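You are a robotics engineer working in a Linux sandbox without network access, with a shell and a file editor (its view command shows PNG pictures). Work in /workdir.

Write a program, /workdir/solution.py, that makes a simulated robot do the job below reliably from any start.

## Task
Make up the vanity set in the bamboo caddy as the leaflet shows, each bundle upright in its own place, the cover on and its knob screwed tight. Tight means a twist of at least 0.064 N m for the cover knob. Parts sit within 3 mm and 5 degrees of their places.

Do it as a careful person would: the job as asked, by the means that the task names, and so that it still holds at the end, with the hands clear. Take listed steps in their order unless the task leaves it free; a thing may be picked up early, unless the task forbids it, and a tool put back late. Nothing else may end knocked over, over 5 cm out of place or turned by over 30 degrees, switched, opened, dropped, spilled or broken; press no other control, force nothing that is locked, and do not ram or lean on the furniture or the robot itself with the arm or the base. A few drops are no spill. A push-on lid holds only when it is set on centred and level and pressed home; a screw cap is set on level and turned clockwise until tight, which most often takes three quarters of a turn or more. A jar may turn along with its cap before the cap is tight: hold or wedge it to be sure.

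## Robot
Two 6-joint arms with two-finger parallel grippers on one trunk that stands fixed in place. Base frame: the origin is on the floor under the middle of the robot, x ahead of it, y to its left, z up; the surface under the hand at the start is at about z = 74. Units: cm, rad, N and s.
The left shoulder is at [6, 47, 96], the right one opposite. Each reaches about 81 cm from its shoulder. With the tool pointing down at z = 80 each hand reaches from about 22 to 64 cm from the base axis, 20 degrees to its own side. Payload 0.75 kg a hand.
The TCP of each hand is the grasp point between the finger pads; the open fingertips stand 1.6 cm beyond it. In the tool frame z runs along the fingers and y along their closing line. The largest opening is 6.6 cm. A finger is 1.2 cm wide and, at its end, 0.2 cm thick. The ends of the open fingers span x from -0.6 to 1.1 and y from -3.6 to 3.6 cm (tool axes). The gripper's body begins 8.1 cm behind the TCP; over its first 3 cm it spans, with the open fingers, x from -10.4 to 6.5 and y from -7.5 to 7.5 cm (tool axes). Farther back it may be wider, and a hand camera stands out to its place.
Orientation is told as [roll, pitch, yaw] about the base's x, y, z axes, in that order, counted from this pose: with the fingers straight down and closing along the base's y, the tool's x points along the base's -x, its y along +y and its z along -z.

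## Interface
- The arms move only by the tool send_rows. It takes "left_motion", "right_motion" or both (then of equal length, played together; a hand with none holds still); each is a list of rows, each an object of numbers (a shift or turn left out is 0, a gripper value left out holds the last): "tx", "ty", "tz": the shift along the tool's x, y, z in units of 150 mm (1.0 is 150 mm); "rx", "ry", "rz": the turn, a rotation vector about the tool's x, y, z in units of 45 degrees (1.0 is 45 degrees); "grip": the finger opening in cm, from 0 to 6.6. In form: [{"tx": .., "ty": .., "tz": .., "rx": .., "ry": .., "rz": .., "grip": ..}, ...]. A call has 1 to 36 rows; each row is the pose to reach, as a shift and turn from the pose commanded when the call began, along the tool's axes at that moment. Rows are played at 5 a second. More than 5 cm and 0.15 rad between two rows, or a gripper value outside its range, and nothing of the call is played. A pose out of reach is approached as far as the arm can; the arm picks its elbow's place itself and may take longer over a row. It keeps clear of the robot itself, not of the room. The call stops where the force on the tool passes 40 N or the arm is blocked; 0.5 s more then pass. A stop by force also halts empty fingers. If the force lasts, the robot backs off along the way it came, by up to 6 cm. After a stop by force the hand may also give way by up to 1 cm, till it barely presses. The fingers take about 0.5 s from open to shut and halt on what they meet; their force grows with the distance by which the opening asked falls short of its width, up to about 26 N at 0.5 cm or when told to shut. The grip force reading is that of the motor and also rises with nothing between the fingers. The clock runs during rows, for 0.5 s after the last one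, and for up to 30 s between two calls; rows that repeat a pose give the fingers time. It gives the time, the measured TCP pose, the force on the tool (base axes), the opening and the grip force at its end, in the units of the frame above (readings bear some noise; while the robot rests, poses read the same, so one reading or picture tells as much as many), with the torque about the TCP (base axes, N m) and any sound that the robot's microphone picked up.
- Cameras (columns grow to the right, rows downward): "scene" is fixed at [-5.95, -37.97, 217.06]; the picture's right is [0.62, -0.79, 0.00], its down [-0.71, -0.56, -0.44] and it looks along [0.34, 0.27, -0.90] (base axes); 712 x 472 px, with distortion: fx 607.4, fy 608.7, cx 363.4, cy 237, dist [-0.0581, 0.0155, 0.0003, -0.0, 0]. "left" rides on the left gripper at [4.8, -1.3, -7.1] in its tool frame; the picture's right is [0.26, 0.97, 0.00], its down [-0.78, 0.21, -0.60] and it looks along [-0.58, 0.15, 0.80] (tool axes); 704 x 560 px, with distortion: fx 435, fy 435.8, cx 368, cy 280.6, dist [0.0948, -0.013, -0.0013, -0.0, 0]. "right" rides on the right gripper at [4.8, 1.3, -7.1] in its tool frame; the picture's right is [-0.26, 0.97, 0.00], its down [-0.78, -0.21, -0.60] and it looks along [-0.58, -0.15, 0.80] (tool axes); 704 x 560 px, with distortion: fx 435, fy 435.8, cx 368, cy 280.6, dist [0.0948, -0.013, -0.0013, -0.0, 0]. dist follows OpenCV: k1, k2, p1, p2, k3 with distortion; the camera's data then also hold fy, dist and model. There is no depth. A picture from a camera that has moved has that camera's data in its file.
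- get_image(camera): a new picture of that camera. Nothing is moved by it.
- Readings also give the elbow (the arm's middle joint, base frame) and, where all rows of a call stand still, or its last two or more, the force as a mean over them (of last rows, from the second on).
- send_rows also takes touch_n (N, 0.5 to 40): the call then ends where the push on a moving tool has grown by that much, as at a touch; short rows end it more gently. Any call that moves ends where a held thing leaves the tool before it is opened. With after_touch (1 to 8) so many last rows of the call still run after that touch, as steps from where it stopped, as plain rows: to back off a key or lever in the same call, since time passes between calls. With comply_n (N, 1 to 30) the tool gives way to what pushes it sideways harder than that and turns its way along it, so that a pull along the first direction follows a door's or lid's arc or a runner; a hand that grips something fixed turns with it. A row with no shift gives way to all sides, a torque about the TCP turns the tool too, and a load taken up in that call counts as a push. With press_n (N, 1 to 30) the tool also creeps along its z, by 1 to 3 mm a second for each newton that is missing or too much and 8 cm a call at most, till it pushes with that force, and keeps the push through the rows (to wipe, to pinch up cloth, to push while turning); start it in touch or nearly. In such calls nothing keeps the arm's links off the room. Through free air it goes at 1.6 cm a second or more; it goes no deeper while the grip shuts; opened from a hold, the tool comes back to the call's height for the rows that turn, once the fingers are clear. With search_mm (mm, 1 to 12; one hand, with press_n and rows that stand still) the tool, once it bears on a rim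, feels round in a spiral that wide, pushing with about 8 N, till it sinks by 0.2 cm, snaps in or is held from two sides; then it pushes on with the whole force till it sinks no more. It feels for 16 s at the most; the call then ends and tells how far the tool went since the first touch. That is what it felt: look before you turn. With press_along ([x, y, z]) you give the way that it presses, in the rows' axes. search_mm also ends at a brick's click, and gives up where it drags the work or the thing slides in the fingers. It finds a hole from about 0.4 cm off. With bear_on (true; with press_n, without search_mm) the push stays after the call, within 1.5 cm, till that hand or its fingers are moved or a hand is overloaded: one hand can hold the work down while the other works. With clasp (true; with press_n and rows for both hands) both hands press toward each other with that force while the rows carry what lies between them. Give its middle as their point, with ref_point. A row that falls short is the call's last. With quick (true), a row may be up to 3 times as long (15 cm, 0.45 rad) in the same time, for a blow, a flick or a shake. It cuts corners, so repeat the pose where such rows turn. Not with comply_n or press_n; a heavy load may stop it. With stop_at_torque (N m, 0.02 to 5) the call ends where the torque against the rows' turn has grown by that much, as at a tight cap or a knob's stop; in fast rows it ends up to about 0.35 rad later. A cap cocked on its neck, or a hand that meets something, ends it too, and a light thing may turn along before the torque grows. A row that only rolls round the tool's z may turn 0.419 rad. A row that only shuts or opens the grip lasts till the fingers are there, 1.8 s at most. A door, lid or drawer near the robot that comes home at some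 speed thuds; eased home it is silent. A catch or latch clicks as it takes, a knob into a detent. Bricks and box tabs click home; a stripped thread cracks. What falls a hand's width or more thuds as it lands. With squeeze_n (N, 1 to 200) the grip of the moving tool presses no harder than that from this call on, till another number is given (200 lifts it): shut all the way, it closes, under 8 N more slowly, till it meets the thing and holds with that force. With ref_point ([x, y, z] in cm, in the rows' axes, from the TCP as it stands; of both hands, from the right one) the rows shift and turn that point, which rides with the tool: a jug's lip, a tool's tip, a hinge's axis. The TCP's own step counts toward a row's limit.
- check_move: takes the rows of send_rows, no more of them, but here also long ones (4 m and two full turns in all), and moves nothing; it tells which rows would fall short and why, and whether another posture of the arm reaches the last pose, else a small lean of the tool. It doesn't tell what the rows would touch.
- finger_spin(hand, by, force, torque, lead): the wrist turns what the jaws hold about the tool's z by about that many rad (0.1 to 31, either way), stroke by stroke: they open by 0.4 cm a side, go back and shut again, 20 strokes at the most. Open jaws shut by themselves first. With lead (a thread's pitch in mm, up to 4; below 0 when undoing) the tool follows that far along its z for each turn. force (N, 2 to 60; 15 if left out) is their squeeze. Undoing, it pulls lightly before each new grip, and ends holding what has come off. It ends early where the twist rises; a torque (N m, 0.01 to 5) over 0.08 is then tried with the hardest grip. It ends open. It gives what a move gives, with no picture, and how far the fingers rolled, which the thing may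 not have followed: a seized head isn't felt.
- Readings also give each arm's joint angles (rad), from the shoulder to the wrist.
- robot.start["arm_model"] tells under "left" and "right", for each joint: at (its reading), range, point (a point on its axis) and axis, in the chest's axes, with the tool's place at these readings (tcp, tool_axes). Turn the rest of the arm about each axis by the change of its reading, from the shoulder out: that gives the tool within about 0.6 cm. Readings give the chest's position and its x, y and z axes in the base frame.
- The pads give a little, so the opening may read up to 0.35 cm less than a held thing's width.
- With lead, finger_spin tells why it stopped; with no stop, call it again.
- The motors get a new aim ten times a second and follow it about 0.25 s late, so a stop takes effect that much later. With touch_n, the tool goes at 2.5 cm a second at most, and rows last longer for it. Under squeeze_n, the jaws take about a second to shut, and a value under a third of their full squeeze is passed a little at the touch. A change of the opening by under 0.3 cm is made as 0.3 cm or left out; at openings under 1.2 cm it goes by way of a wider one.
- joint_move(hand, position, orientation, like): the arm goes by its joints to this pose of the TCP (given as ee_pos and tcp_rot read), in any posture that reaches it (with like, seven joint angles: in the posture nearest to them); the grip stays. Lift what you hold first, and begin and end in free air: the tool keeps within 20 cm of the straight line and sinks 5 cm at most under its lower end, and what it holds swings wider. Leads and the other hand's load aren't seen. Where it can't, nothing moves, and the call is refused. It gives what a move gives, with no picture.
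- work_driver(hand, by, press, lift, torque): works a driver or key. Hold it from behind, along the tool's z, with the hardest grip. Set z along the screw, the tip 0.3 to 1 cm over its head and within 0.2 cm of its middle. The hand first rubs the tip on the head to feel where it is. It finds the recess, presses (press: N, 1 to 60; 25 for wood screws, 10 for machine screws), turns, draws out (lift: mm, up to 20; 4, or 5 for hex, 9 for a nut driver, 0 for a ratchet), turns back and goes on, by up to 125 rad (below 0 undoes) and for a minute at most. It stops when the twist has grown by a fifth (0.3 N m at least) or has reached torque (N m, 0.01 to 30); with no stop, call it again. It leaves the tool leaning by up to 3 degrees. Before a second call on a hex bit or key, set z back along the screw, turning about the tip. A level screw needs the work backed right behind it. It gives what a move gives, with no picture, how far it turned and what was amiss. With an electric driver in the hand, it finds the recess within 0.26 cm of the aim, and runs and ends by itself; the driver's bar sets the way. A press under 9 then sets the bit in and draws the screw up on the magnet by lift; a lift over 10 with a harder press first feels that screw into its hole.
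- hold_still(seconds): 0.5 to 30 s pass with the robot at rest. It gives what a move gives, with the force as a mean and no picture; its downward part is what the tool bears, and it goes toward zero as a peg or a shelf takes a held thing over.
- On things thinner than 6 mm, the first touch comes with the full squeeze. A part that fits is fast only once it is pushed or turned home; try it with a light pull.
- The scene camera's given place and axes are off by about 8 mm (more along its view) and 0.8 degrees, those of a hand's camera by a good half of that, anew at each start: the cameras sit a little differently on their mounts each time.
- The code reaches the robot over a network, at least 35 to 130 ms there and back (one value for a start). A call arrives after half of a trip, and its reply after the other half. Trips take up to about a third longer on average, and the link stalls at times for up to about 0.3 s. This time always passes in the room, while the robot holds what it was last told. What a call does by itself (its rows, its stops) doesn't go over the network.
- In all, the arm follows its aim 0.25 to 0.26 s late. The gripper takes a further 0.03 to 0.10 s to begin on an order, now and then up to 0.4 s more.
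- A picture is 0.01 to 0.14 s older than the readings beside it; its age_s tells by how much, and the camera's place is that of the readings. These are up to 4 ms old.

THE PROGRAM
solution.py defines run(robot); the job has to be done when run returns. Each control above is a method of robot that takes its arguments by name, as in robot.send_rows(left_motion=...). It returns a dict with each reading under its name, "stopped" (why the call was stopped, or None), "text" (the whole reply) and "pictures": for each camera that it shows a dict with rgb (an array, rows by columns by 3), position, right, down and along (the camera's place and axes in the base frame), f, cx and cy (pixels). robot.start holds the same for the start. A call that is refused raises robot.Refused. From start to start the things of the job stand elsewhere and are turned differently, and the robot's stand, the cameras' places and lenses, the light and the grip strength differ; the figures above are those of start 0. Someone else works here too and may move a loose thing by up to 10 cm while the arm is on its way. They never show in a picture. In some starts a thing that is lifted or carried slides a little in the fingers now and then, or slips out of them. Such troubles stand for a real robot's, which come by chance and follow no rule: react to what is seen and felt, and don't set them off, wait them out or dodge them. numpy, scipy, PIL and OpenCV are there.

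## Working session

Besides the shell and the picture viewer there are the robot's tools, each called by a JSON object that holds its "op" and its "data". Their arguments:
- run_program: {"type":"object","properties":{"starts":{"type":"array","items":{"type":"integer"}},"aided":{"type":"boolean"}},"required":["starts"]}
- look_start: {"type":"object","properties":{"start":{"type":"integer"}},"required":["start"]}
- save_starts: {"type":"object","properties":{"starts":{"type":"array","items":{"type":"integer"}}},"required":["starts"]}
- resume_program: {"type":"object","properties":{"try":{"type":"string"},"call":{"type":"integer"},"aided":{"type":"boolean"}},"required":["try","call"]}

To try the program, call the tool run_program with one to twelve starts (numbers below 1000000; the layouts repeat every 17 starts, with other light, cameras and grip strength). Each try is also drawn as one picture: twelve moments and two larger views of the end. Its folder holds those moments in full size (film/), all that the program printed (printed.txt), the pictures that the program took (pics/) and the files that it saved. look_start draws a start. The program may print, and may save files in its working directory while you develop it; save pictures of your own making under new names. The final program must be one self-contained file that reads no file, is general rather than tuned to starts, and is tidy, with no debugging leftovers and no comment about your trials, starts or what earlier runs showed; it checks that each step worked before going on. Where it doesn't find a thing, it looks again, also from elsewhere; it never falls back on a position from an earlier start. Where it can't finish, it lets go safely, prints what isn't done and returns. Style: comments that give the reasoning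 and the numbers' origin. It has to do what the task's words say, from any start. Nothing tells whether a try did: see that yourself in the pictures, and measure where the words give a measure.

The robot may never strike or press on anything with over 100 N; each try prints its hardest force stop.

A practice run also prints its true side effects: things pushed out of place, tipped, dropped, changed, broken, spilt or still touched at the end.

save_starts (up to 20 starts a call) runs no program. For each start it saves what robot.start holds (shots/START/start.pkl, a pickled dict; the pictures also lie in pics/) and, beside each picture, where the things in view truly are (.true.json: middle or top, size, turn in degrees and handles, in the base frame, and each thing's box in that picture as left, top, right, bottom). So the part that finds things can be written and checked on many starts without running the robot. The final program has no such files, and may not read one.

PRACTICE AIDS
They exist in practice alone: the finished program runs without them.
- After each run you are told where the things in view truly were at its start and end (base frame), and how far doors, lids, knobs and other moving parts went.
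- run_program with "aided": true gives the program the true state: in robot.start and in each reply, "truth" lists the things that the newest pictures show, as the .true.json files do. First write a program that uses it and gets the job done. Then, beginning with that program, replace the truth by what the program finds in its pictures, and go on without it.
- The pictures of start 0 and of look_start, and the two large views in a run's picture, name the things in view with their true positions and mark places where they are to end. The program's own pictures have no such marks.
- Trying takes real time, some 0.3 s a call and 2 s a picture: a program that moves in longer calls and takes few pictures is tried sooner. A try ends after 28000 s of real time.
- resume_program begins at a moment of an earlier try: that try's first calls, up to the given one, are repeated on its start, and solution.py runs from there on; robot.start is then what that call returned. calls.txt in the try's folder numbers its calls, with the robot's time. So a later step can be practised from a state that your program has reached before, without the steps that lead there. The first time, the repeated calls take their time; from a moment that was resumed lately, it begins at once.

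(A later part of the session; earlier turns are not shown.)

View /tmp/ends.png

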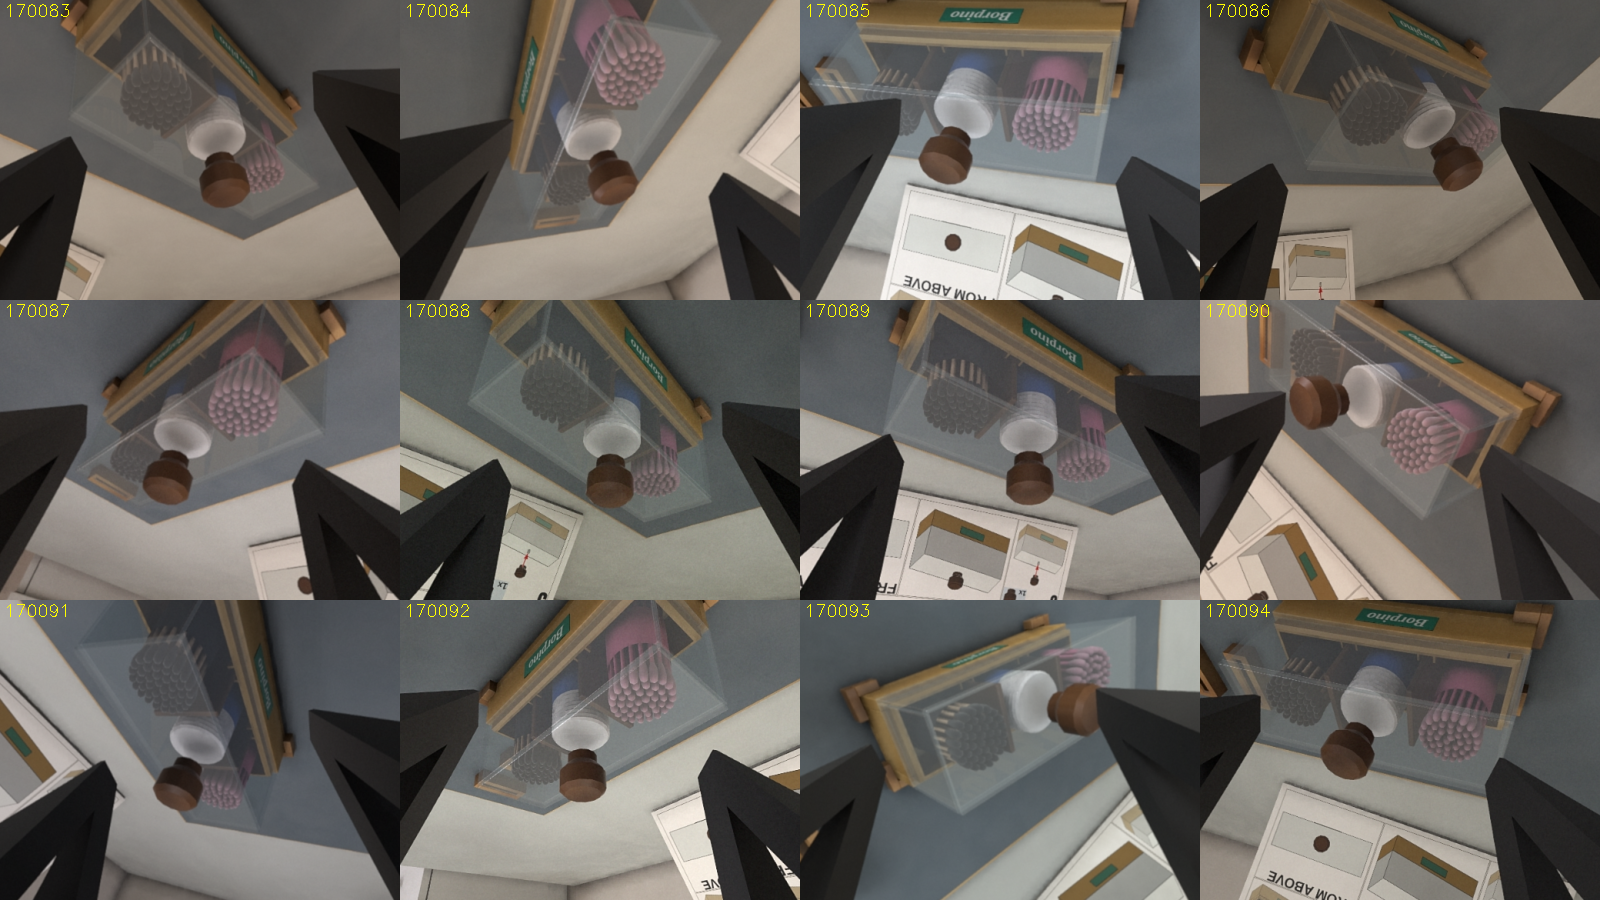

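View /tmp/s87.png

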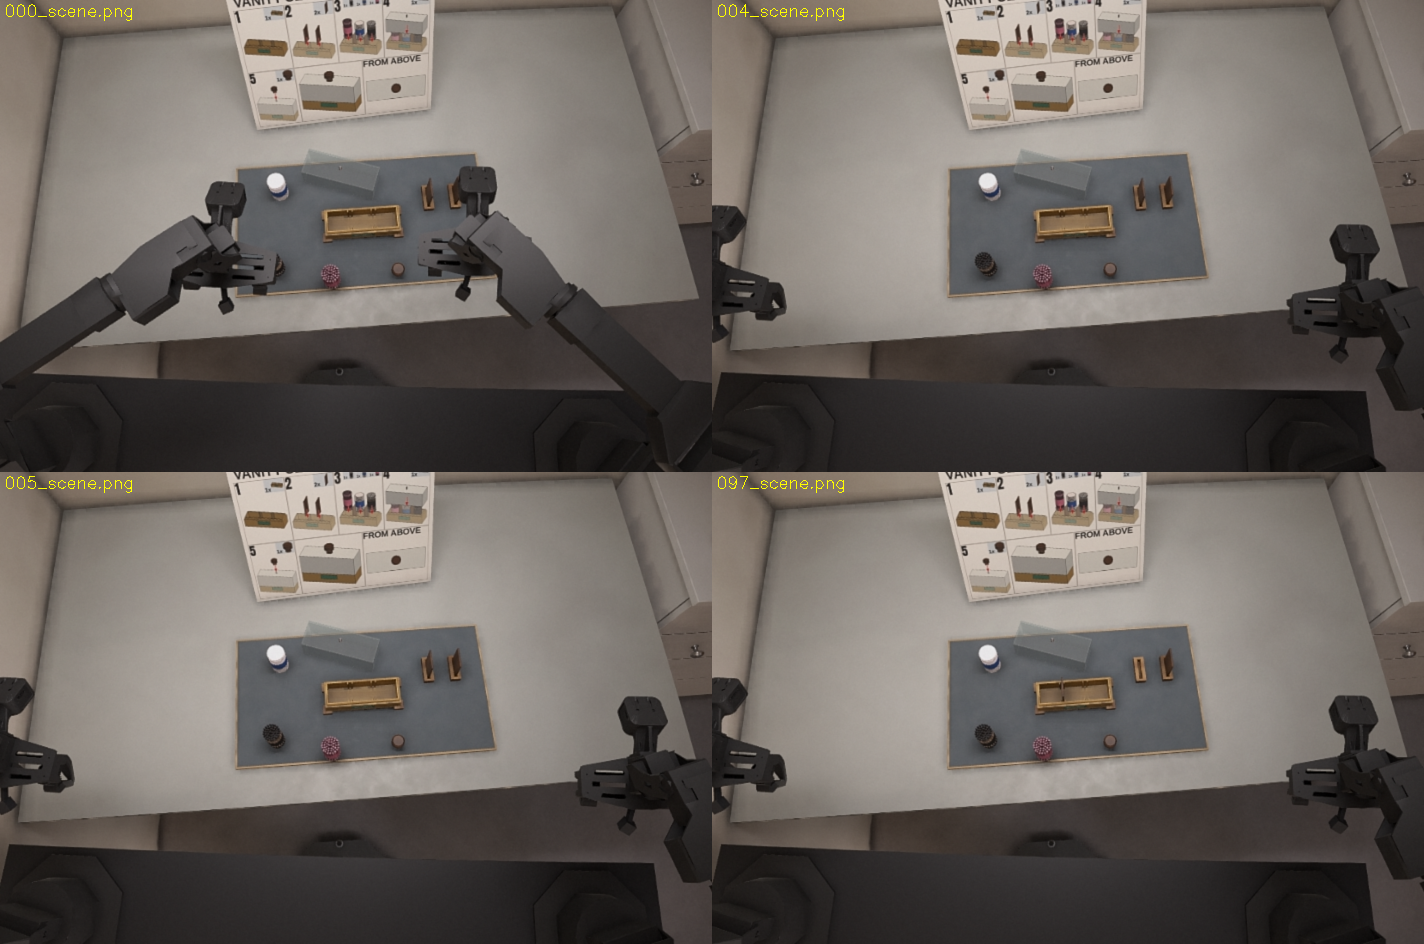

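View /workdir/runs/061_start170087/pics/204_scene.png

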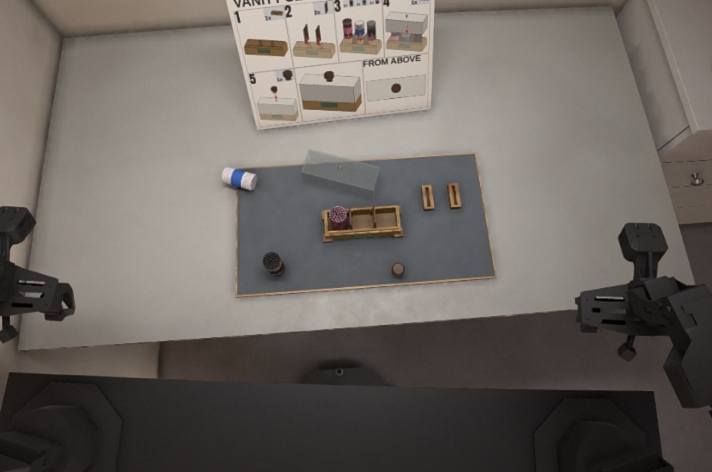

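{"op": "run_program", "data": {"starts": [170095,170096,170097,170098,170099,170100,170101,170102,170103,170104,170105,170106]}}

```text
start 170095: the program ran to its end; ended at 997 s after 478 calls; force stops 0; side effects: none; picture: runs/062_start170095/film.png
truly, at the start (base frame, cm): divider middle [52.7, -23.9, 78.5], turned -95.0 degrees; divider middle [52.1, -29.9, 78.5], turned -95.0 degrees; pink swab bundle middle [47.6, 26.3, 75.8], turned 179.0 degrees; blue banded pad stack middle [59.7, 12.8, 78.3], turned -26.0 degrees; black swab bundle middle [42.9, 9.8, 78.6], turned -157.0 degrees; clear cover middle [62.8, -16.8, 78.3], turned -117.0 degrees; cover knob middle [35.7, -19.2, 76.2], turned -93.0 degrees; bamboo caddy middle [49.0, -8.5, 76.9], turned -95.0 degrees; vanity set kitting board middle [50.0, -8.6, 75.2], turned -95.0 degrees
truly, at the end (base frame, cm): divider middle [49.2, -6.0, 78.8], turned -95.0 degrees; divider middle [48.8, -11.0, 78.8], turned -95.0 degrees; pink swab bundle middle [49.5, -3.5, 79.2], turned 28.0 degrees; blue banded pad stack middle [48.9, -8.6, 78.9], turned -7.0 degrees; black swab bundle middle [48.5, -13.5, 79.2], turned -112.0 degrees; clear cover middle [49.0, -8.5, 81.5], turned -96.0 degrees; cover knob middle [49.0, -8.5, 85.2], turned 158.0 degrees
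The vanity set is made up.

start 170096: the program ran to its end; ended at 1067 s after 574 calls; force stops 0; side effects: none; picture: runs/062_start170096/film.png
truly, at the start (base frame, cm): divider middle [48.9, -12.0, 78.5], turned -87.0 degrees; divider middle [49.2, -18.0, 78.5], turned -87.0 degrees; pink swab bundle middle [42.2, 24.8, 78.6], turned -74.0 degrees; blue banded pad stack middle [59.9, -13.3, 78.3], turned -122.0 degrees; black swab bundle middle [30.8, -0.1, 78.6], turned 131.0 degrees; clear cover middle [55.4, 17.0, 78.3], turned -68.0 degrees; cover knob middle [45.7, -26.8, 75.3], turned 143.0 degrees; bamboo caddy middle [43.1, 2.7, 76.9], turned -87.0 degrees; vanity set kitting board middle [44.1, 2.7, 75.2], turned -87.0 degrees
truly, at the end (base frame, cm): divider middle [43.0, 5.2, 78.8], turned -87.0 degrees; divider middle [43.2, 0.2, 78.8], turned -87.0 degrees; pink swab bundle middle [42.8, 7.7, 79.2], turned 38.0 degrees; blue banded pad stack middle [43.1, 2.8, 78.9], turned -55.0 degrees; black swab bundle middle [43.3, -2.2, 79.2], turned -131.0 degrees; clear cover middle [43.1, 2.7, 81.5], turned -88.0 degrees; cover knob middle [43.1, 2.7, 85.2], turned -91.0 degrees
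the fingers do not get around the knob
The vanity set is made up.

start 170097: the program ran to its end; ended at 1066 s after 561 calls; force stops 0; side effects: none; picture: runs/062_start170097/film.png
truly, at the start (base frame, cm): divider middle [59.2, -20.5, 78.5], turned -87.0 degrees; divider middle [59.5, -26.5, 78.5], turned -87.0 degrees; pink swab bundle middle [32.5, 4.1, 75.8], turned 90.0 degrees; blue banded pad stack middle [71.9, 14.2, 77.4], turned 82.0 degrees; black swab bundle middle [45.8, -7.6, 78.6], turned -136.0 degrees; clear cover middle [65.5, -5.9, 78.3], turned -114.0 degrees; cover knob middle [40.9, 10.9, 76.2], turned 64.0 degrees; bamboo caddy middle [53.5, -5.8, 76.9], turned -87.0 degrees; vanity set kitting board middle [54.5, -5.7, 75.2], turned -87.0 degrees
truly, at the end (base frame, cm): divider middle [53.4, -3.3, 78.8], turned -88.0 degrees; divider middle [53.6, -8.3, 78.8], turned -88.0 degrees; pink swab bundle middle [53.3, -0.8, 79.2], turned -145.0 degrees; blue banded pad stack middle [53.4, -5.9, 78.9], turned 47.0 degrees; black swab bundle middle [53.7, -10.7, 79.2], turned -151.0 degrees; clear cover middle [53.5, -5.8, 81.5], turned -88.0 degrees; cover knob middle [53.5, -5.8, 85.2], turned 56.0 degrees
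The vanity set is made up.

start 170098: the program ran to its end; ended at 941 s after 460 calls; force stops 0; side effects: none; picture: runs/062_start170098/film.png
truly, at the start (base frame, cm): divider middle [46.1, -7.8, 78.5], turned -93.0 degrees; divider middle [45.8, -13.8, 78.5], turned -93.0 degrees; pink swab bundle middle [43.5, 25.8, 78.6], turned 172.0 degrees; blue banded pad stack middle [53.6, 19.9, 78.3], turned 100.0 degrees; black swab bundle middle [29.7, 21.5, 78.6], turned -13.0 degrees; clear cover middle [56.8, -9.7, 78.3], turned 62.0 degrees; cover knob middle [34.1, 10.9, 76.2], turned 180.0 degrees; bamboo caddy middle [41.8, 7.4, 76.9], turned -93.0 degrees; vanity set kitting board middle [42.8, 7.3, 75.2], turned -93.0 degrees
truly, at the end (base frame, cm): divider middle [41.9, 9.9, 78.8], turned -93.0 degrees; divider middle [41.7, 4.9, 78.8], turned -93.0 degrees; pink swab bundle middle [42.0, 12.4, 79.2], turned -147.0 degrees; blue banded pad stack middle [41.8, 7.4, 78.9], turned -86.0 degrees; black swab bundle middle [41.4, 2.5, 79.2], turned 68.0 degrees; clear cover middle [41.8, 7.5, 81.5], turned 87.0 degrees; cover knob middle [41.8, 7.5, 85.2], turned 166.0 degrees
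the right divider catches
The vanity set is made up.

start 170099: the program ran to its end; ended at 1226 s after 598 calls; force stops 0; side effects: none; picture: runs/062_start170099/film.png
truly, at the start (base frame, cm): divider middle [44.7, -6.6, 78.5], turned -87.0 degrees; divider middle [45.0, -12.6, 78.5], turned -87.0 degrees; pink swab bundle middle [39.6, 29.0, 78.6], turned -53.0 degrees; blue banded pad stack middle [61.0, 9.2, 75.8], turned -83.0 degrees; black swab bundle middle [29.6, 24.4, 78.6], turned 107.0 degrees; clear cover middle [49.4, 8.7, 78.3], turned -87.0 degrees; cover knob middle [38.3, -8.1, 76.2], turned -106.0 degrees; bamboo caddy middle [38.9, 8.2, 76.9], turned -87.0 degrees; vanity set kitting board middle [39.9, 8.2, 75.2], turned -87.0 degrees; vanity set leaflet middle [75.4, 7.3, 87.3], turned -89.0 degrees
truly, at the end (base frame, cm): divider middle [38.8, 10.6, 78.8], turned -87.0 degrees; divider middle [39.0, 5.6, 78.8], turned -87.0 degrees; pink swab bundle middle [38.7, 13.1, 79.2], turned 145.0 degrees; blue banded pad stack middle [38.9, 8.2, 78.9], turned 58.0 degrees; black swab bundle middle [39.2, 3.2, 79.2], turned 109.0 degrees; clear cover middle [38.9, 8.1, 81.5], turned 92.0 degrees; cover knob middle [38.9, 8.1, 85.2], turned -135.0 degrees; bamboo caddy middle [38.9, 8.1, 76.9], turned -87.0 degrees
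stopped in row 8 (left hand): the held thing left the tool; the commanded pose is now the measured one
stopped in row 19 (left hand): the held thing left the tool; the commanded pose is now the measured one
The vanity set is made up.

start 170100: the program ran to its end; ended at 800 s after 388 calls; force stops 0; side effects: none; picture: runs/062_start170100/film.png
truly, at the start (base frame, cm): divider middle [44.9, -10.2, 78.5], turned -95.0 degrees; divider middle [44.4, -16.1, 78.5], turned -95.0 degrees; pink swab bundle middle [39.2, 27.9, 78.6], turned 125.0 degrees; blue banded pad stack middle [57.5, 18.0, 78.3], turned 56.0 degrees; black swab bundle middle [28.0, -2.2, 78.6], turned 149.0 degrees; clear cover middle [51.8, 4.2, 78.3], turned -95.0 degrees; cover knob middle [38.6, -11.1, 76.2], turned 171.0 degrees; bamboo caddy middle [41.4, 5.2, 76.9], turned -95.0 degrees; vanity set kitting board middle [42.4, 5.1, 75.2], turned -95.0 degrees
truly, at the end (base frame, cm): divider middle [41.6, 7.6, 78.8], turned -95.0 degrees; divider middle [41.2, 2.7, 78.8], turned -95.0 degrees; pink swab bundle middle [41.9, 10.2, 79.2], turned -16.0 degrees; blue banded pad stack middle [41.4, 5.3, 78.9], turned -10.0 degrees; black swab bundle middle [40.9, 0.2, 79.2], turned -172.0 degrees; clear cover middle [55.6, 3.7, 78.1], turned -95.0 degrees; cover knob middle [38.6, -11.1, 76.2], turned 171.0 degrees
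stopped in row 11 (left hand): the held thing left the tool; the commanded pose is now the measured one
no arm can move the cover as needed
no arm can move the cover as needed
no arm can move the cover as needed
no arm can move the cover as needed
no arm can move the cover as needed
no arm can move the cover as needed
Not done: cover, knob.

start 170101: the program ran to its end; ended at 1050 s after 498 calls; force stops 0; side effects: none; picture: runs/062_start170101/film.png
truly, at the start (base frame, cm): divider middle [47.7, -15.9, 78.5], turned -88.0 degrees; divider middle [47.9, -21.9, 78.5], turned -88.0 degrees; pink swab bundle middle [45.4, 13.4, 78.6], turned 73.0 degrees; blue banded pad stack middle [55.4, 13.3, 78.3], turned -99.0 degrees; black swab bundle middle [31.8, 15.0, 78.6], turned -109.0 degrees; clear cover middle [58.0, -5.9, 78.3], turned -82.0 degrees; cover knob middle [23.8, -17.0, 75.3], turned 61.0 degrees; bamboo caddy middle [42.2, -1.1, 76.9], turned -88.0 degrees; vanity set kitting board middle [43.2, -1.0, 75.2], turned -88.0 degrees; vanity set leaflet middle [77.6, 10.8, 87.3], turned -77.0 degrees
truly, at the end (base frame, cm): divider middle [42.1, 1.4, 78.8], turned -89.0 degrees; divider middle [42.2, -3.6, 78.8], turned -88.0 degrees; pink swab bundle middle [42.1, 4.0, 79.2], turned 133.0 degrees; blue banded pad stack middle [42.2, -0.9, 78.9], turned -166.0 degrees; black swab bundle middle [42.3, -6.0, 79.2], turned -86.0 degrees; clear cover middle [42.2, -1.0, 81.5], turned -89.0 degrees; cover knob middle [42.2, -1.0, 85.2], turned 2.0 degrees
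The vanity set is made up.

start 170102: the program ran to its end; ended at 1012 s after 491 calls; force stops 0; side effects: none; picture: runs/062_start170102/film.png
truly, at the start (base frame, cm): divider middle [48.0, -21.4, 78.5], turned -95.0 degrees; divider middle [47.4, -27.4, 78.5], turned -95.0 degrees; pink swab bundle middle [46.9, 18.6, 78.6], turned 121.0 degrees; blue banded pad stack middle [62.0, -24.7, 76.3], turned 83.0 degrees; black swab bundle middle [35.4, -15.1, 78.6], turned -142.0 degrees; clear cover middle [58.0, -9.6, 78.3], turned 70.0 degrees; cover knob middle [41.5, 10.0, 76.2], turned -27.0 degrees; bamboo caddy middle [44.3, -6.0, 76.9], turned -95.0 degrees; vanity set kitting board middle [45.3, -6.1, 75.2], turned -95.0 degrees
truly, at the end (base frame, cm): divider middle [44.5, -3.6, 78.8], turned -95.0 degrees; divider middle [44.1, -8.6, 78.8], turned 85.0 degrees; pink swab bundle middle [44.7, -1.1, 79.2], turned 25.0 degrees; blue banded pad stack middle [44.3, -6.1, 78.9], turned 164.0 degrees; black swab bundle middle [43.8, -11.0, 79.2], turned 173.0 degrees; clear cover middle [44.2, -6.1, 81.5], turned 84.0 degrees; cover knob middle [44.2, -6.1, 85.2], turned 70.0 degrees
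The vanity set is made up.

start 170103: the program ran to its end; ended at 1054 s after 541 calls; force stops 0; side effects: none; picture: runs/062_start170103/film.png
truly, at the start (base frame, cm): divider middle [54.2, -13.2, 78.5], turned -96.0 degrees; divider middle [53.5, -19.1, 78.5], turned -96.0 degrees; pink swab bundle middle [44.3, 18.2, 78.6], turned 120.0 degrees; blue banded pad stack middle [74.1, 18.7, 75.8], turned 85.0 degrees; black swab bundle middle [37.9, 10.5, 78.6], turned -63.0 degrees; clear cover middle [65.0, -7.1, 78.3], turned 89.0 degrees; cover knob middle [39.9, -15.6, 76.2], turned 145.0 degrees; bamboo caddy middle [50.9, 2.3, 76.9], turned -96.0 degrees; vanity set kitting board middle [51.9, 2.2, 75.2], turned -96.0 degrees
truly, at the end (base frame, cm): divider middle [51.2, 4.8, 78.8], turned -97.0 degrees; divider middle [50.6, -0.1, 78.8], turned -97.0 degrees; pink swab bundle middle [51.6, 7.3, 79.2], turned 22.0 degrees; blue banded pad stack middle [50.9, 2.3, 78.9], turned 160.0 degrees; black swab bundle middle [50.4, -2.6, 79.2], turned -55.0 degrees; clear cover middle [50.9, 2.3, 81.5], turned 83.0 degrees; cover knob middle [50.9, 2.3, 85.2], turned 69.0 degrees
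The vanity set is made up.

start 170104: the program ran to its end; ended at 1035 s after 512 calls; force stops 0; side effects: none; picture: runs/062_start170104/film.png
truly, at the start (base frame, cm): divider middle [58.0, -19.6, 78.5], turned -84.0 degrees; divider middle [58.6, -25.6, 78.5], turned -84.0 degrees; pink swab bundle middle [38.8, 0.9, 78.6], turned -151.0 degrees; blue banded pad stack middle [58.5, 13.4, 78.3], turned 99.0 degrees; black swab bundle middle [41.1, 12.7, 78.6], turned -176.0 degrees; clear cover middle [62.1, -0.2, 78.3], turned 76.0 degrees; cover knob middle [41.3, -13.0, 76.2], turned -64.0 degrees; bamboo caddy middle [51.5, -5.2, 76.9], turned -84.0 degrees; vanity set kitting board middle [52.5, -5.1, 75.2], turned -84.0 degrees
truly, at the end (base frame, cm): divider middle [51.3, -2.6, 78.8], turned -85.0 degrees; divider middle [51.8, -7.7, 78.8], turned -85.0 degrees; pink swab bundle middle [51.1, -0.1, 79.2], turned 162.0 degrees; blue banded pad stack middle [51.4, -5.1, 78.9], turned 101.0 degrees; black swab bundle middle [51.9, -10.2, 79.2], turned -159.0 degrees; clear cover middle [51.5, -5.1, 81.5], turned -85.0 degrees; cover knob middle [51.5, -5.1, 85.2], turned 21.0 degrees
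The vanity set is made up.

start 170105: the program ran to its end; ended at 927 s after 472 calls; force stops 0; side effects: none; picture: runs/062_start170105/film.png
truly, at the start (base frame, cm): divider middle [49.3, -13.7, 78.5], turned -87.0 degrees; divider middle [49.6, -19.7, 78.5], turned -87.0 degrees; pink swab bundle middle [30.6, 12.2, 78.6], turned 175.0 degrees; blue banded pad stack middle [57.4, 17.7, 78.3], turned 51.0 degrees; black swab bundle middle [46.4, 17.7, 78.6], turned -122.0 degrees; clear cover middle [53.9, 1.6, 78.3], turned -87.0 degrees; cover knob middle [31.9, -15.0, 76.2], turned 95.0 degrees; bamboo caddy middle [43.4, 1.0, 76.9], turned -87.0 degrees; vanity set kitting board middle [44.4, 1.1, 75.2], turned -87.0 degrees; vanity set leaflet middle [76.2, 1.4, 87.3], turned -75.0 degrees
truly, at the end (base frame, cm): divider middle [43.3, 3.5, 78.8], turned -87.0 degrees; divider middle [43.5, -1.5, 78.8], turned -87.0 degrees; pink swab bundle middle [43.3, 6.0, 79.2], turned 76.0 degrees; blue banded pad stack middle [43.4, 1.2, 78.9], turned 29.0 degrees; black swab bundle middle [43.6, -3.9, 79.2], turned -79.0 degrees; clear cover middle [43.4, 1.0, 81.5], turned -88.0 degrees; cover knob middle [43.4, 1.0, 85.2], turned 167.0 degrees
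the right divider catches
The vanity set is made up.

start 170106: the program ran to its end; ended at 1076 s after 515 calls; force stops 0; side effects: none; picture: runs/062_start170106/film.png
truly, at the start (base frame, cm): divider middle [49.6, -22.0, 78.5], turned -94.0 degrees; divider middle [49.1, -27.9, 78.5], turned -94.0 degrees; pink swab bundle middle [43.6, 16.3, 78.6], turned 67.0 degrees; blue banded pad stack middle [57.1, 8.2, 78.3], turned 138.0 degrees; black swab bundle middle [32.2, -13.0, 78.6], turned -31.0 degrees; clear cover middle [60.6, -7.3, 78.3], turned -75.0 degrees; cover knob middle [34.3, -2.3, 76.2], turned -131.0 degrees; bamboo caddy middle [45.7, -6.6, 76.9], turned -94.0 degrees; vanity set kitting board middle [46.7, -6.7, 75.2], turned -94.0 degrees
truly, at the end (base frame, cm): divider middle [45.8, -4.2, 78.8], turned -95.0 degrees; divider middle [45.4, -9.2, 78.8], turned 85.0 degrees; pink swab bundle middle [46.0, -1.7, 79.2], turned -48.0 degrees; blue banded pad stack middle [45.6, -6.8, 78.9], turned -93.0 degrees; black swab bundle middle [45.3, -11.6, 79.2], turned 100.0 degrees; clear cover middle [45.7, -6.7, 81.5], turned -95.0 degrees; cover knob middle [45.7, -6.7, 85.2], turned 99.0 degrees
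the knob does not go on the stud
The vanity set is made up.
```

```bash
cd /workdir; ls runs/062_start170100/pics | grep png | tail -130 | head -40 | tr '\n' ' '; ls runs/062_start170100/pics | grep scene.png | tr '\n' ' '; echo; ls runs/062_start170099/pics | grep scene.png | tr '\n' ' '; cat src/70_plan.py
```

```text
042_right.png 047_right.png 049_right.png 059_left.png 060_right.png 064_left.png 065_right.png 077_left.png 078_right.png 081_left.png 082_right.png 087_left.png 088_right.png 093_right.png 095_right.png 104_left.png 105_right.png 111_left.png 112_right.png 122_left.png 123_right.png 127_left.png 129_right.png 133_left.png 134_right.png 138_left.png 140_left.png 150_right.png 151_left.png 159_right.png 160_left.png 163_right.png 164_left.png 169_right.png 170_left.png 172_right.png 173_left.png 176_left.png 179_left.png 188_right.png 000_scene.png 004_scene.png 005_scene.png 292_scene.png 351_scene.png 367_scene.png 383_scene.png 399_scene.png 416_scene.png 
000_scene.png 004_scene.png 005_scene.png 244_scene.png 

# ---------------------------------------------------------------------------
# Choosing an arm and a grasp that serve both where a part is and where it goes.
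# ---------------------------------------------------------------------------

# tool is its pose in the part's frame, and pad the point of the tool that bears on the part.
Grasp = namedtuple("Grasp", "tool pad width opening cost")
Move = namedtuple("Move", "arm grasp start end final cost")
STOP_COST = 2.0  # of setting a part down on the way: as much as two grasps that lean by 45 degrees
HOVER = 7.5      # cm before a grasp, from where the camera sees the whole part


def grasps_of(thing):
    """Grasps by the part's upper end, its +z. The fingers close along its y; the hand may lean about that line."""
    top, leans = thing.half[2], [0, 10, 20, 30, 38, 45, 52, 60]
    # Each hold: the height on the part, the point of the tool, leans, width, opening, cost.
    # Shallow ones cost more, since a part may slide in the fingers.
    holds = {
        "divider": [(top - 1.8, PAD, leans, 4.3, 5.8, 0), (top - 1.2, PAD, leans, 4.3, 5.8, 0.4),
                    (top - 1.8, CORNER, [38, 45, 52, 60, 75, 90], 4.3, 5.6, 1.5),
                    (top - 0.6, TIP, range(0, 91, 15), 4.3, 5.6, 4 * STOP_COST)],
        "bundle": [(top - 2.0, PAD, leans, 3.7, 5.6, 0), (top - 1.2, PAD, leans, 3.7, 5.6, 0.5),
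                   (top - 1.0, TIP, [45, 52, 56, 60, 64], 3.7, 5.2, 2.0),
                   (0, PAD, [75, 90], 3.7, 5.6, 0.3), (0, TIP, [60, 75, 90], 3.7, 5.2, 1.0)],
        "cover": [(top - depth, PAD, leans, 5.8, OPEN, 0.5 * (3.8 - depth)) for depth in (3.8, 3.1, 2.6, 2.0, 1.2)],
        "knob": [(0.4, PAD, leans, 2.75, 4.6, 0), (0.4, TIP, range(0, 181, 15), 2.75, 4.6, 0.6)],
    }[thing.kind]
    frames = [np.eye(4)] * len(holds)
    if thing.kind == "cover":
        # Its walls fix the hand's heading. Its stud does not, so by that it is reached farther out.
        frames += list(hinge(Z, np.arange(12) * np.pi / 12))
        holds += [(top + 0.68, TIP, [20, 35, 50], STUD_WIDTH, 3.0, 1.8)] * 12
        # Fallen over, it is taken near an end, from whichever side is up, and stood on its other end.
        frames += list(hinge(X, np.arange(4) * np.pi / 2, (4.5, 0, 0)))
        holds += [(top - depth, PAD, [30, 45, 60], 5.8, OPEN, 3 * STOP_COST) for depth in (2.5, 1.0, 2.5, 1.0)]
    grasps = [Grasp(frame @ hinge(Y, np.radians(lean), (0, 0, height)) @ pose(axes=FINGERS_DOWN)
                    @ hinge(Z, roll) @ pose(-pad), pad, *rest)
              for frame, (height, pad, leans, *rest) in zip(frames, holds) for lean in leans for roll in (0, np.pi)]
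    itself, balls = Blocks([(pose((0, 0, 50)), thing.half, thing.is_round)]), hand_balls(3, 0)
    return [g for g in grasps if itself.distance(carry(raised(g.tool, 50), balls[:, :3]), balls[:, 3]).min() > 0.3]


def by_stud(grasp):
    return grasp.width == STUD_WIDTH


def spins_of(thing):
    """The turns about its own axis that leave a part as it is."""
    return hinge(Z, np.arange(0, 2 * np.pi, np.pi / 12 if thing.is_round else np.pi))


def relabels_of(thing):
    """All turns that leave a part as it is; bundles and dividers are alike at both ends."""
    spins = spins_of(thing)
    return np.vstack([spins, hinge(Y, np.pi) @ spins]) if thing.kind in ("bundle", "divider") else spins


def ramp(value, free, costly):
    """0 up to free, 1 at costly, and growing by the square."""
    return np.maximum((value - free) / (costly - free), 0) ** 2


def cramp(q):
    """What speaks against postures: near its ends and its singular poses the arm aims badly."""
    return np.where(within_range(q), 0, np.inf) + (
        ramp(q[..., 2], 1.1, 0.72) + ramp(q[..., 4], 0.6, 0.33)
        + ramp(np.abs(q[..., 3]), 1.2, 2.0) + ramp(np.abs(q[..., 5]), 2.2, 2.9))


def strain(arm, tools, rise):
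    """What speaks against tool poses and those rise cm above them; infinite out of reach."""
    lean, slant = np.arccos(np.clip(-tools[..., 2, 2], -1, 1)), np.abs(tools[..., 2, 1])
    cost, fair = np.full(lean.shape, np.inf), (lean < 1.15) & (slant < 0.55)
    tools = tools[fair]
    cost[fair] = (ramp(lean[fair], 0, 0.8) + ramp(slant[fair], 0, 0.3)
                  + ramp((tools @ arm.model.mount)[..., 2, 2], -0.5, 0.1)  # the camera should see the board
                  + sum(cramp(arm.model.angles(raised(tools, height))) for height in (0, rise)) / 2)
    return cost


def crowding(cell, arm, tool, grasp, blocks, rise):
    """What speaks against the hand's way in and out; infinite where it would touch."""
    ways = ((grasp.opening, [tool @ pose((0, 0, -back)) for back in (0, 1.5, 3, 5, HOVER)]),
            (grasp.width, [raised(tool, height) for height in (0, rise / 2, rise)]))
    fingers = bulk = np.inf
    for gap, tools in ways:
        path = arm.model.angles(np.array(tools))
        if not within_range(path, 0.15).all():
            return np.inf
        fingers, bulk = np.minimum((fingers, bulk), np.min(cell.room(arm, path, blocks, gap, alone=True), 1))
    return np.inf if fingers < 0.15 or bulk < 0.7 else ramp(fingers, 0.9, 0.3) + ramp(bulk, 2.5, 1.0)


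def rise_at(thing, place):
    """How far a part goes straight up or down there: it must clear what stands in the caddy, even after a slide."""
    if not in_caddy(place):
        return 3.0
    return {"divider": 5.5, "bundle": 9.0, "cover": 8.0, "knob": 2.5}[thing.kind]


def in_caddy(place):
    return abs(place[0, 3]) < 8 and abs(place[1, 3]) < 3


class Site:
    """A place of a part under its labels, with what each arm and grasp cost there.

    Crowding is slow to work out, so it is added only where a plan relies on it.
    """

    def __init__(self, cell, thing, places, grasps, blocks):
        self.cell, self.places, self.grasps, self.blocks = cell, places, grasps, blocks
        self.rise = rise_at(thing, places[0])
        tools = places[:, None] @ np.array([grasp.tool for grasp in grasps])
        self.costs = np.stack([strain(arm, tools, self.rise) for arm in cell.arms], 1)
        self.exact = np.isinf(self.costs)

    def firm(self, arm, grasp):
        """Make the least cost of an arm and a grasp exact; gives the part's pose for it."""
        costs, exact = self.costs[:, arm, grasp], self.exact[:, arm, grasp]
        while not exact[label := costs.argmin()]:
            tool = self.places[label] @ self.grasps[grasp].tool
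            costs[label] += crowding(self.cell, self.cell.arms[arm], tool, self.grasps[grasp], self.blocks, self.rise)
            exact[label] = True
        return self.places[label]


def free_spots(cell, thing):
    """Poses in which a part can be set down on the way: on the mat, or a divider in a holder."""
    others = [t.place[:3, 3] for t in cell.things if t is not thing and t.place is not None]
    if thing.kind == "divider":
        return [home for home in HOLDER_PLACES if all(length(home[:3, 3] - other) > 2 for other in others)]
    blocks, spots = cell.blocks(thing, mat=False), []
    for rest in rests_of(thing)[:1 if thing is cell.cover and thing.now()[2, 2] > 0.5 else 2]:
        yaws = {"bundle": (6, 1), "cover": (12, 6), "knob": (12, 1)}[thing.kind][int(rest[2, 2] > 0.5)]  # that differ
        for row in product(range(-24, 25, 6), (-10, -7.5, -3, 2, 7.5, 11), np.arange(yaws) * np.pi / 6):
            place = level_poses(np.array(row), 0) @ rest
            rim = carry(place, thing.skin()) * (1, 1, 0) + (0, 0, 0.8)
            if (np.abs(rim[:, :2] - BOARD_MIDDLE) < BOARD_HALF - 1).all() and blocks.distance(rim).min() > 1.6:
                spots.append(place)
    return spots


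def stud_risk(cell, thing, move):
    """What speaks against carrying the cover by its stud: a small slide ends that hold, so keep it short and low."""
    start, end = (raised(place, height) @ move.grasp.tool
                  for place, height in ((move.start, 0 if thing.holder else 3), (move.end, 3)))
    path = cell.first_clear(move.arm, glides(move.arm, start, end), 0.7, thing, inverse(move.grasp.tool),
                            gap=STUD_WIDTH, alone=True)
    return 4 * STOP_COST if path is None else 0.05 * strides(path).sum()


def cheapest(first, stops, tolls, goal, grasp_costs, count):
    """The cheapest chain of so many stops: its cost, and [(arm, grasp, where to)] with -1 for the goal."""
    carrying, trail = first + grasp_costs, []
    for _ in range(count):
        arriving = (carrying + stops).reshape(len(stops), -1)
        leaving = (arriving.min(1) + tolls)[:, None, None] + stops
        trail.append((arriving.argmin(1), leaving.argmin(0).ravel()))
        carrying = leaving.min(0) + grasp_costs
    total = carrying + goal
    legs = [(total.argmin(), -1)]
    for arrivals, origins in reversed(trail):
        stop = origins[legs[0][0]]
        legs.insert(0, (arrivals[stop], stop))
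    return total.min(), [(*divmod(choice, len(grasp_costs)), stop) for choice, stop in legs]


def plan(cell, thing, without=(), away=None, clearance=18):
    """The first move of the cheapest way to a part's goal, from where it lies or as it is held; or None.

    without lists other parts to leave out of account. With away, the way leads
    over a spot that is clearance cm from that point.
    """
    grasps, blocks, labels = thing.grasps, cell.blocks(thing, *without), relabels_of(thing)
    if thing.holder:
        grasps = [thing.grasp._replace(tool=inverse(thing.held))] + grasps
    grasp_costs = np.array([grasp.cost for grasp in grasps])
    goal = Site(cell, thing, thing.goal @ spins_of(thing), grasps, blocks)
    # Held by its stud or its end, the cover cannot be pressed home.
    goal.costs[..., [by_stud(g) or abs(carry(g.tool, g.pad)[0]) > 3 for g in grasps]] = np.inf
    start = Site(cell, thing, thing.now() @ labels, grasps, blocks)
    if thing.holder:
        start.costs[:], start.exact[:] = np.inf, True
        start.costs[0, cell.arms.index(thing.holder), 0] = 0
    best, stops, least, tolls, fined = None, [], None, None, set()
    for count in range(away is not None, 3):
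        if best and best.cost < count * STOP_COST + 0.5:
            break
        if count and not stops:
            stops = [Site(cell, thing, spot @ labels, grasps, blocks) for spot in free_spots(cell, thing)
                     if away is None or length(spot[:3, 3] - away) >= clearance]
            if not stops:
                break
            least = np.array([stop.costs.min(0) for stop in stops])
            # Short ways are better, and a lying part may roll.
            tolls = np.array([STOP_COST + 0.01 * length(stop.places[0, :3, 3] - thing.now()[:3, 3])
                              + 0.5 * (stop.places[0, 2, 2] < 0.5) for stop in stops])
        while True:
            cost, legs = cheapest(start.costs.min(0), least, tolls, goal.costs.min(0), grasp_costs, count)
            if cost >= (best.cost if best else np.inf):
                break
            sites = [start] + [stops[stop] for *_, stop in legs[:-1]] + [goal]
            before = sum(site.exact.sum() for site in sites)
            ends = [[site.firm(arm, grasp) for site in sites[i:i + 2]] for i, (arm, grasp, _) in enumerate(legs)]
            arm, grasp, _ = legs[0]
            move = Move(cell.arms[arm], grasps[grasp], *ends[0], count == 0, cost)
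            if sum(site.exact.sum() for site in sites) == before:
                if legs[0] in fined or not by_stud(move.grasp):
                    best = move
                    break
                fined.add(legs[0])
                sites[1].costs[:, arm, grasp] += stud_risk(cell, thing, move)
            for *_, stop in legs[:-1]:
                least[stop] = stops[stop].costs.min(0)
    return best
```

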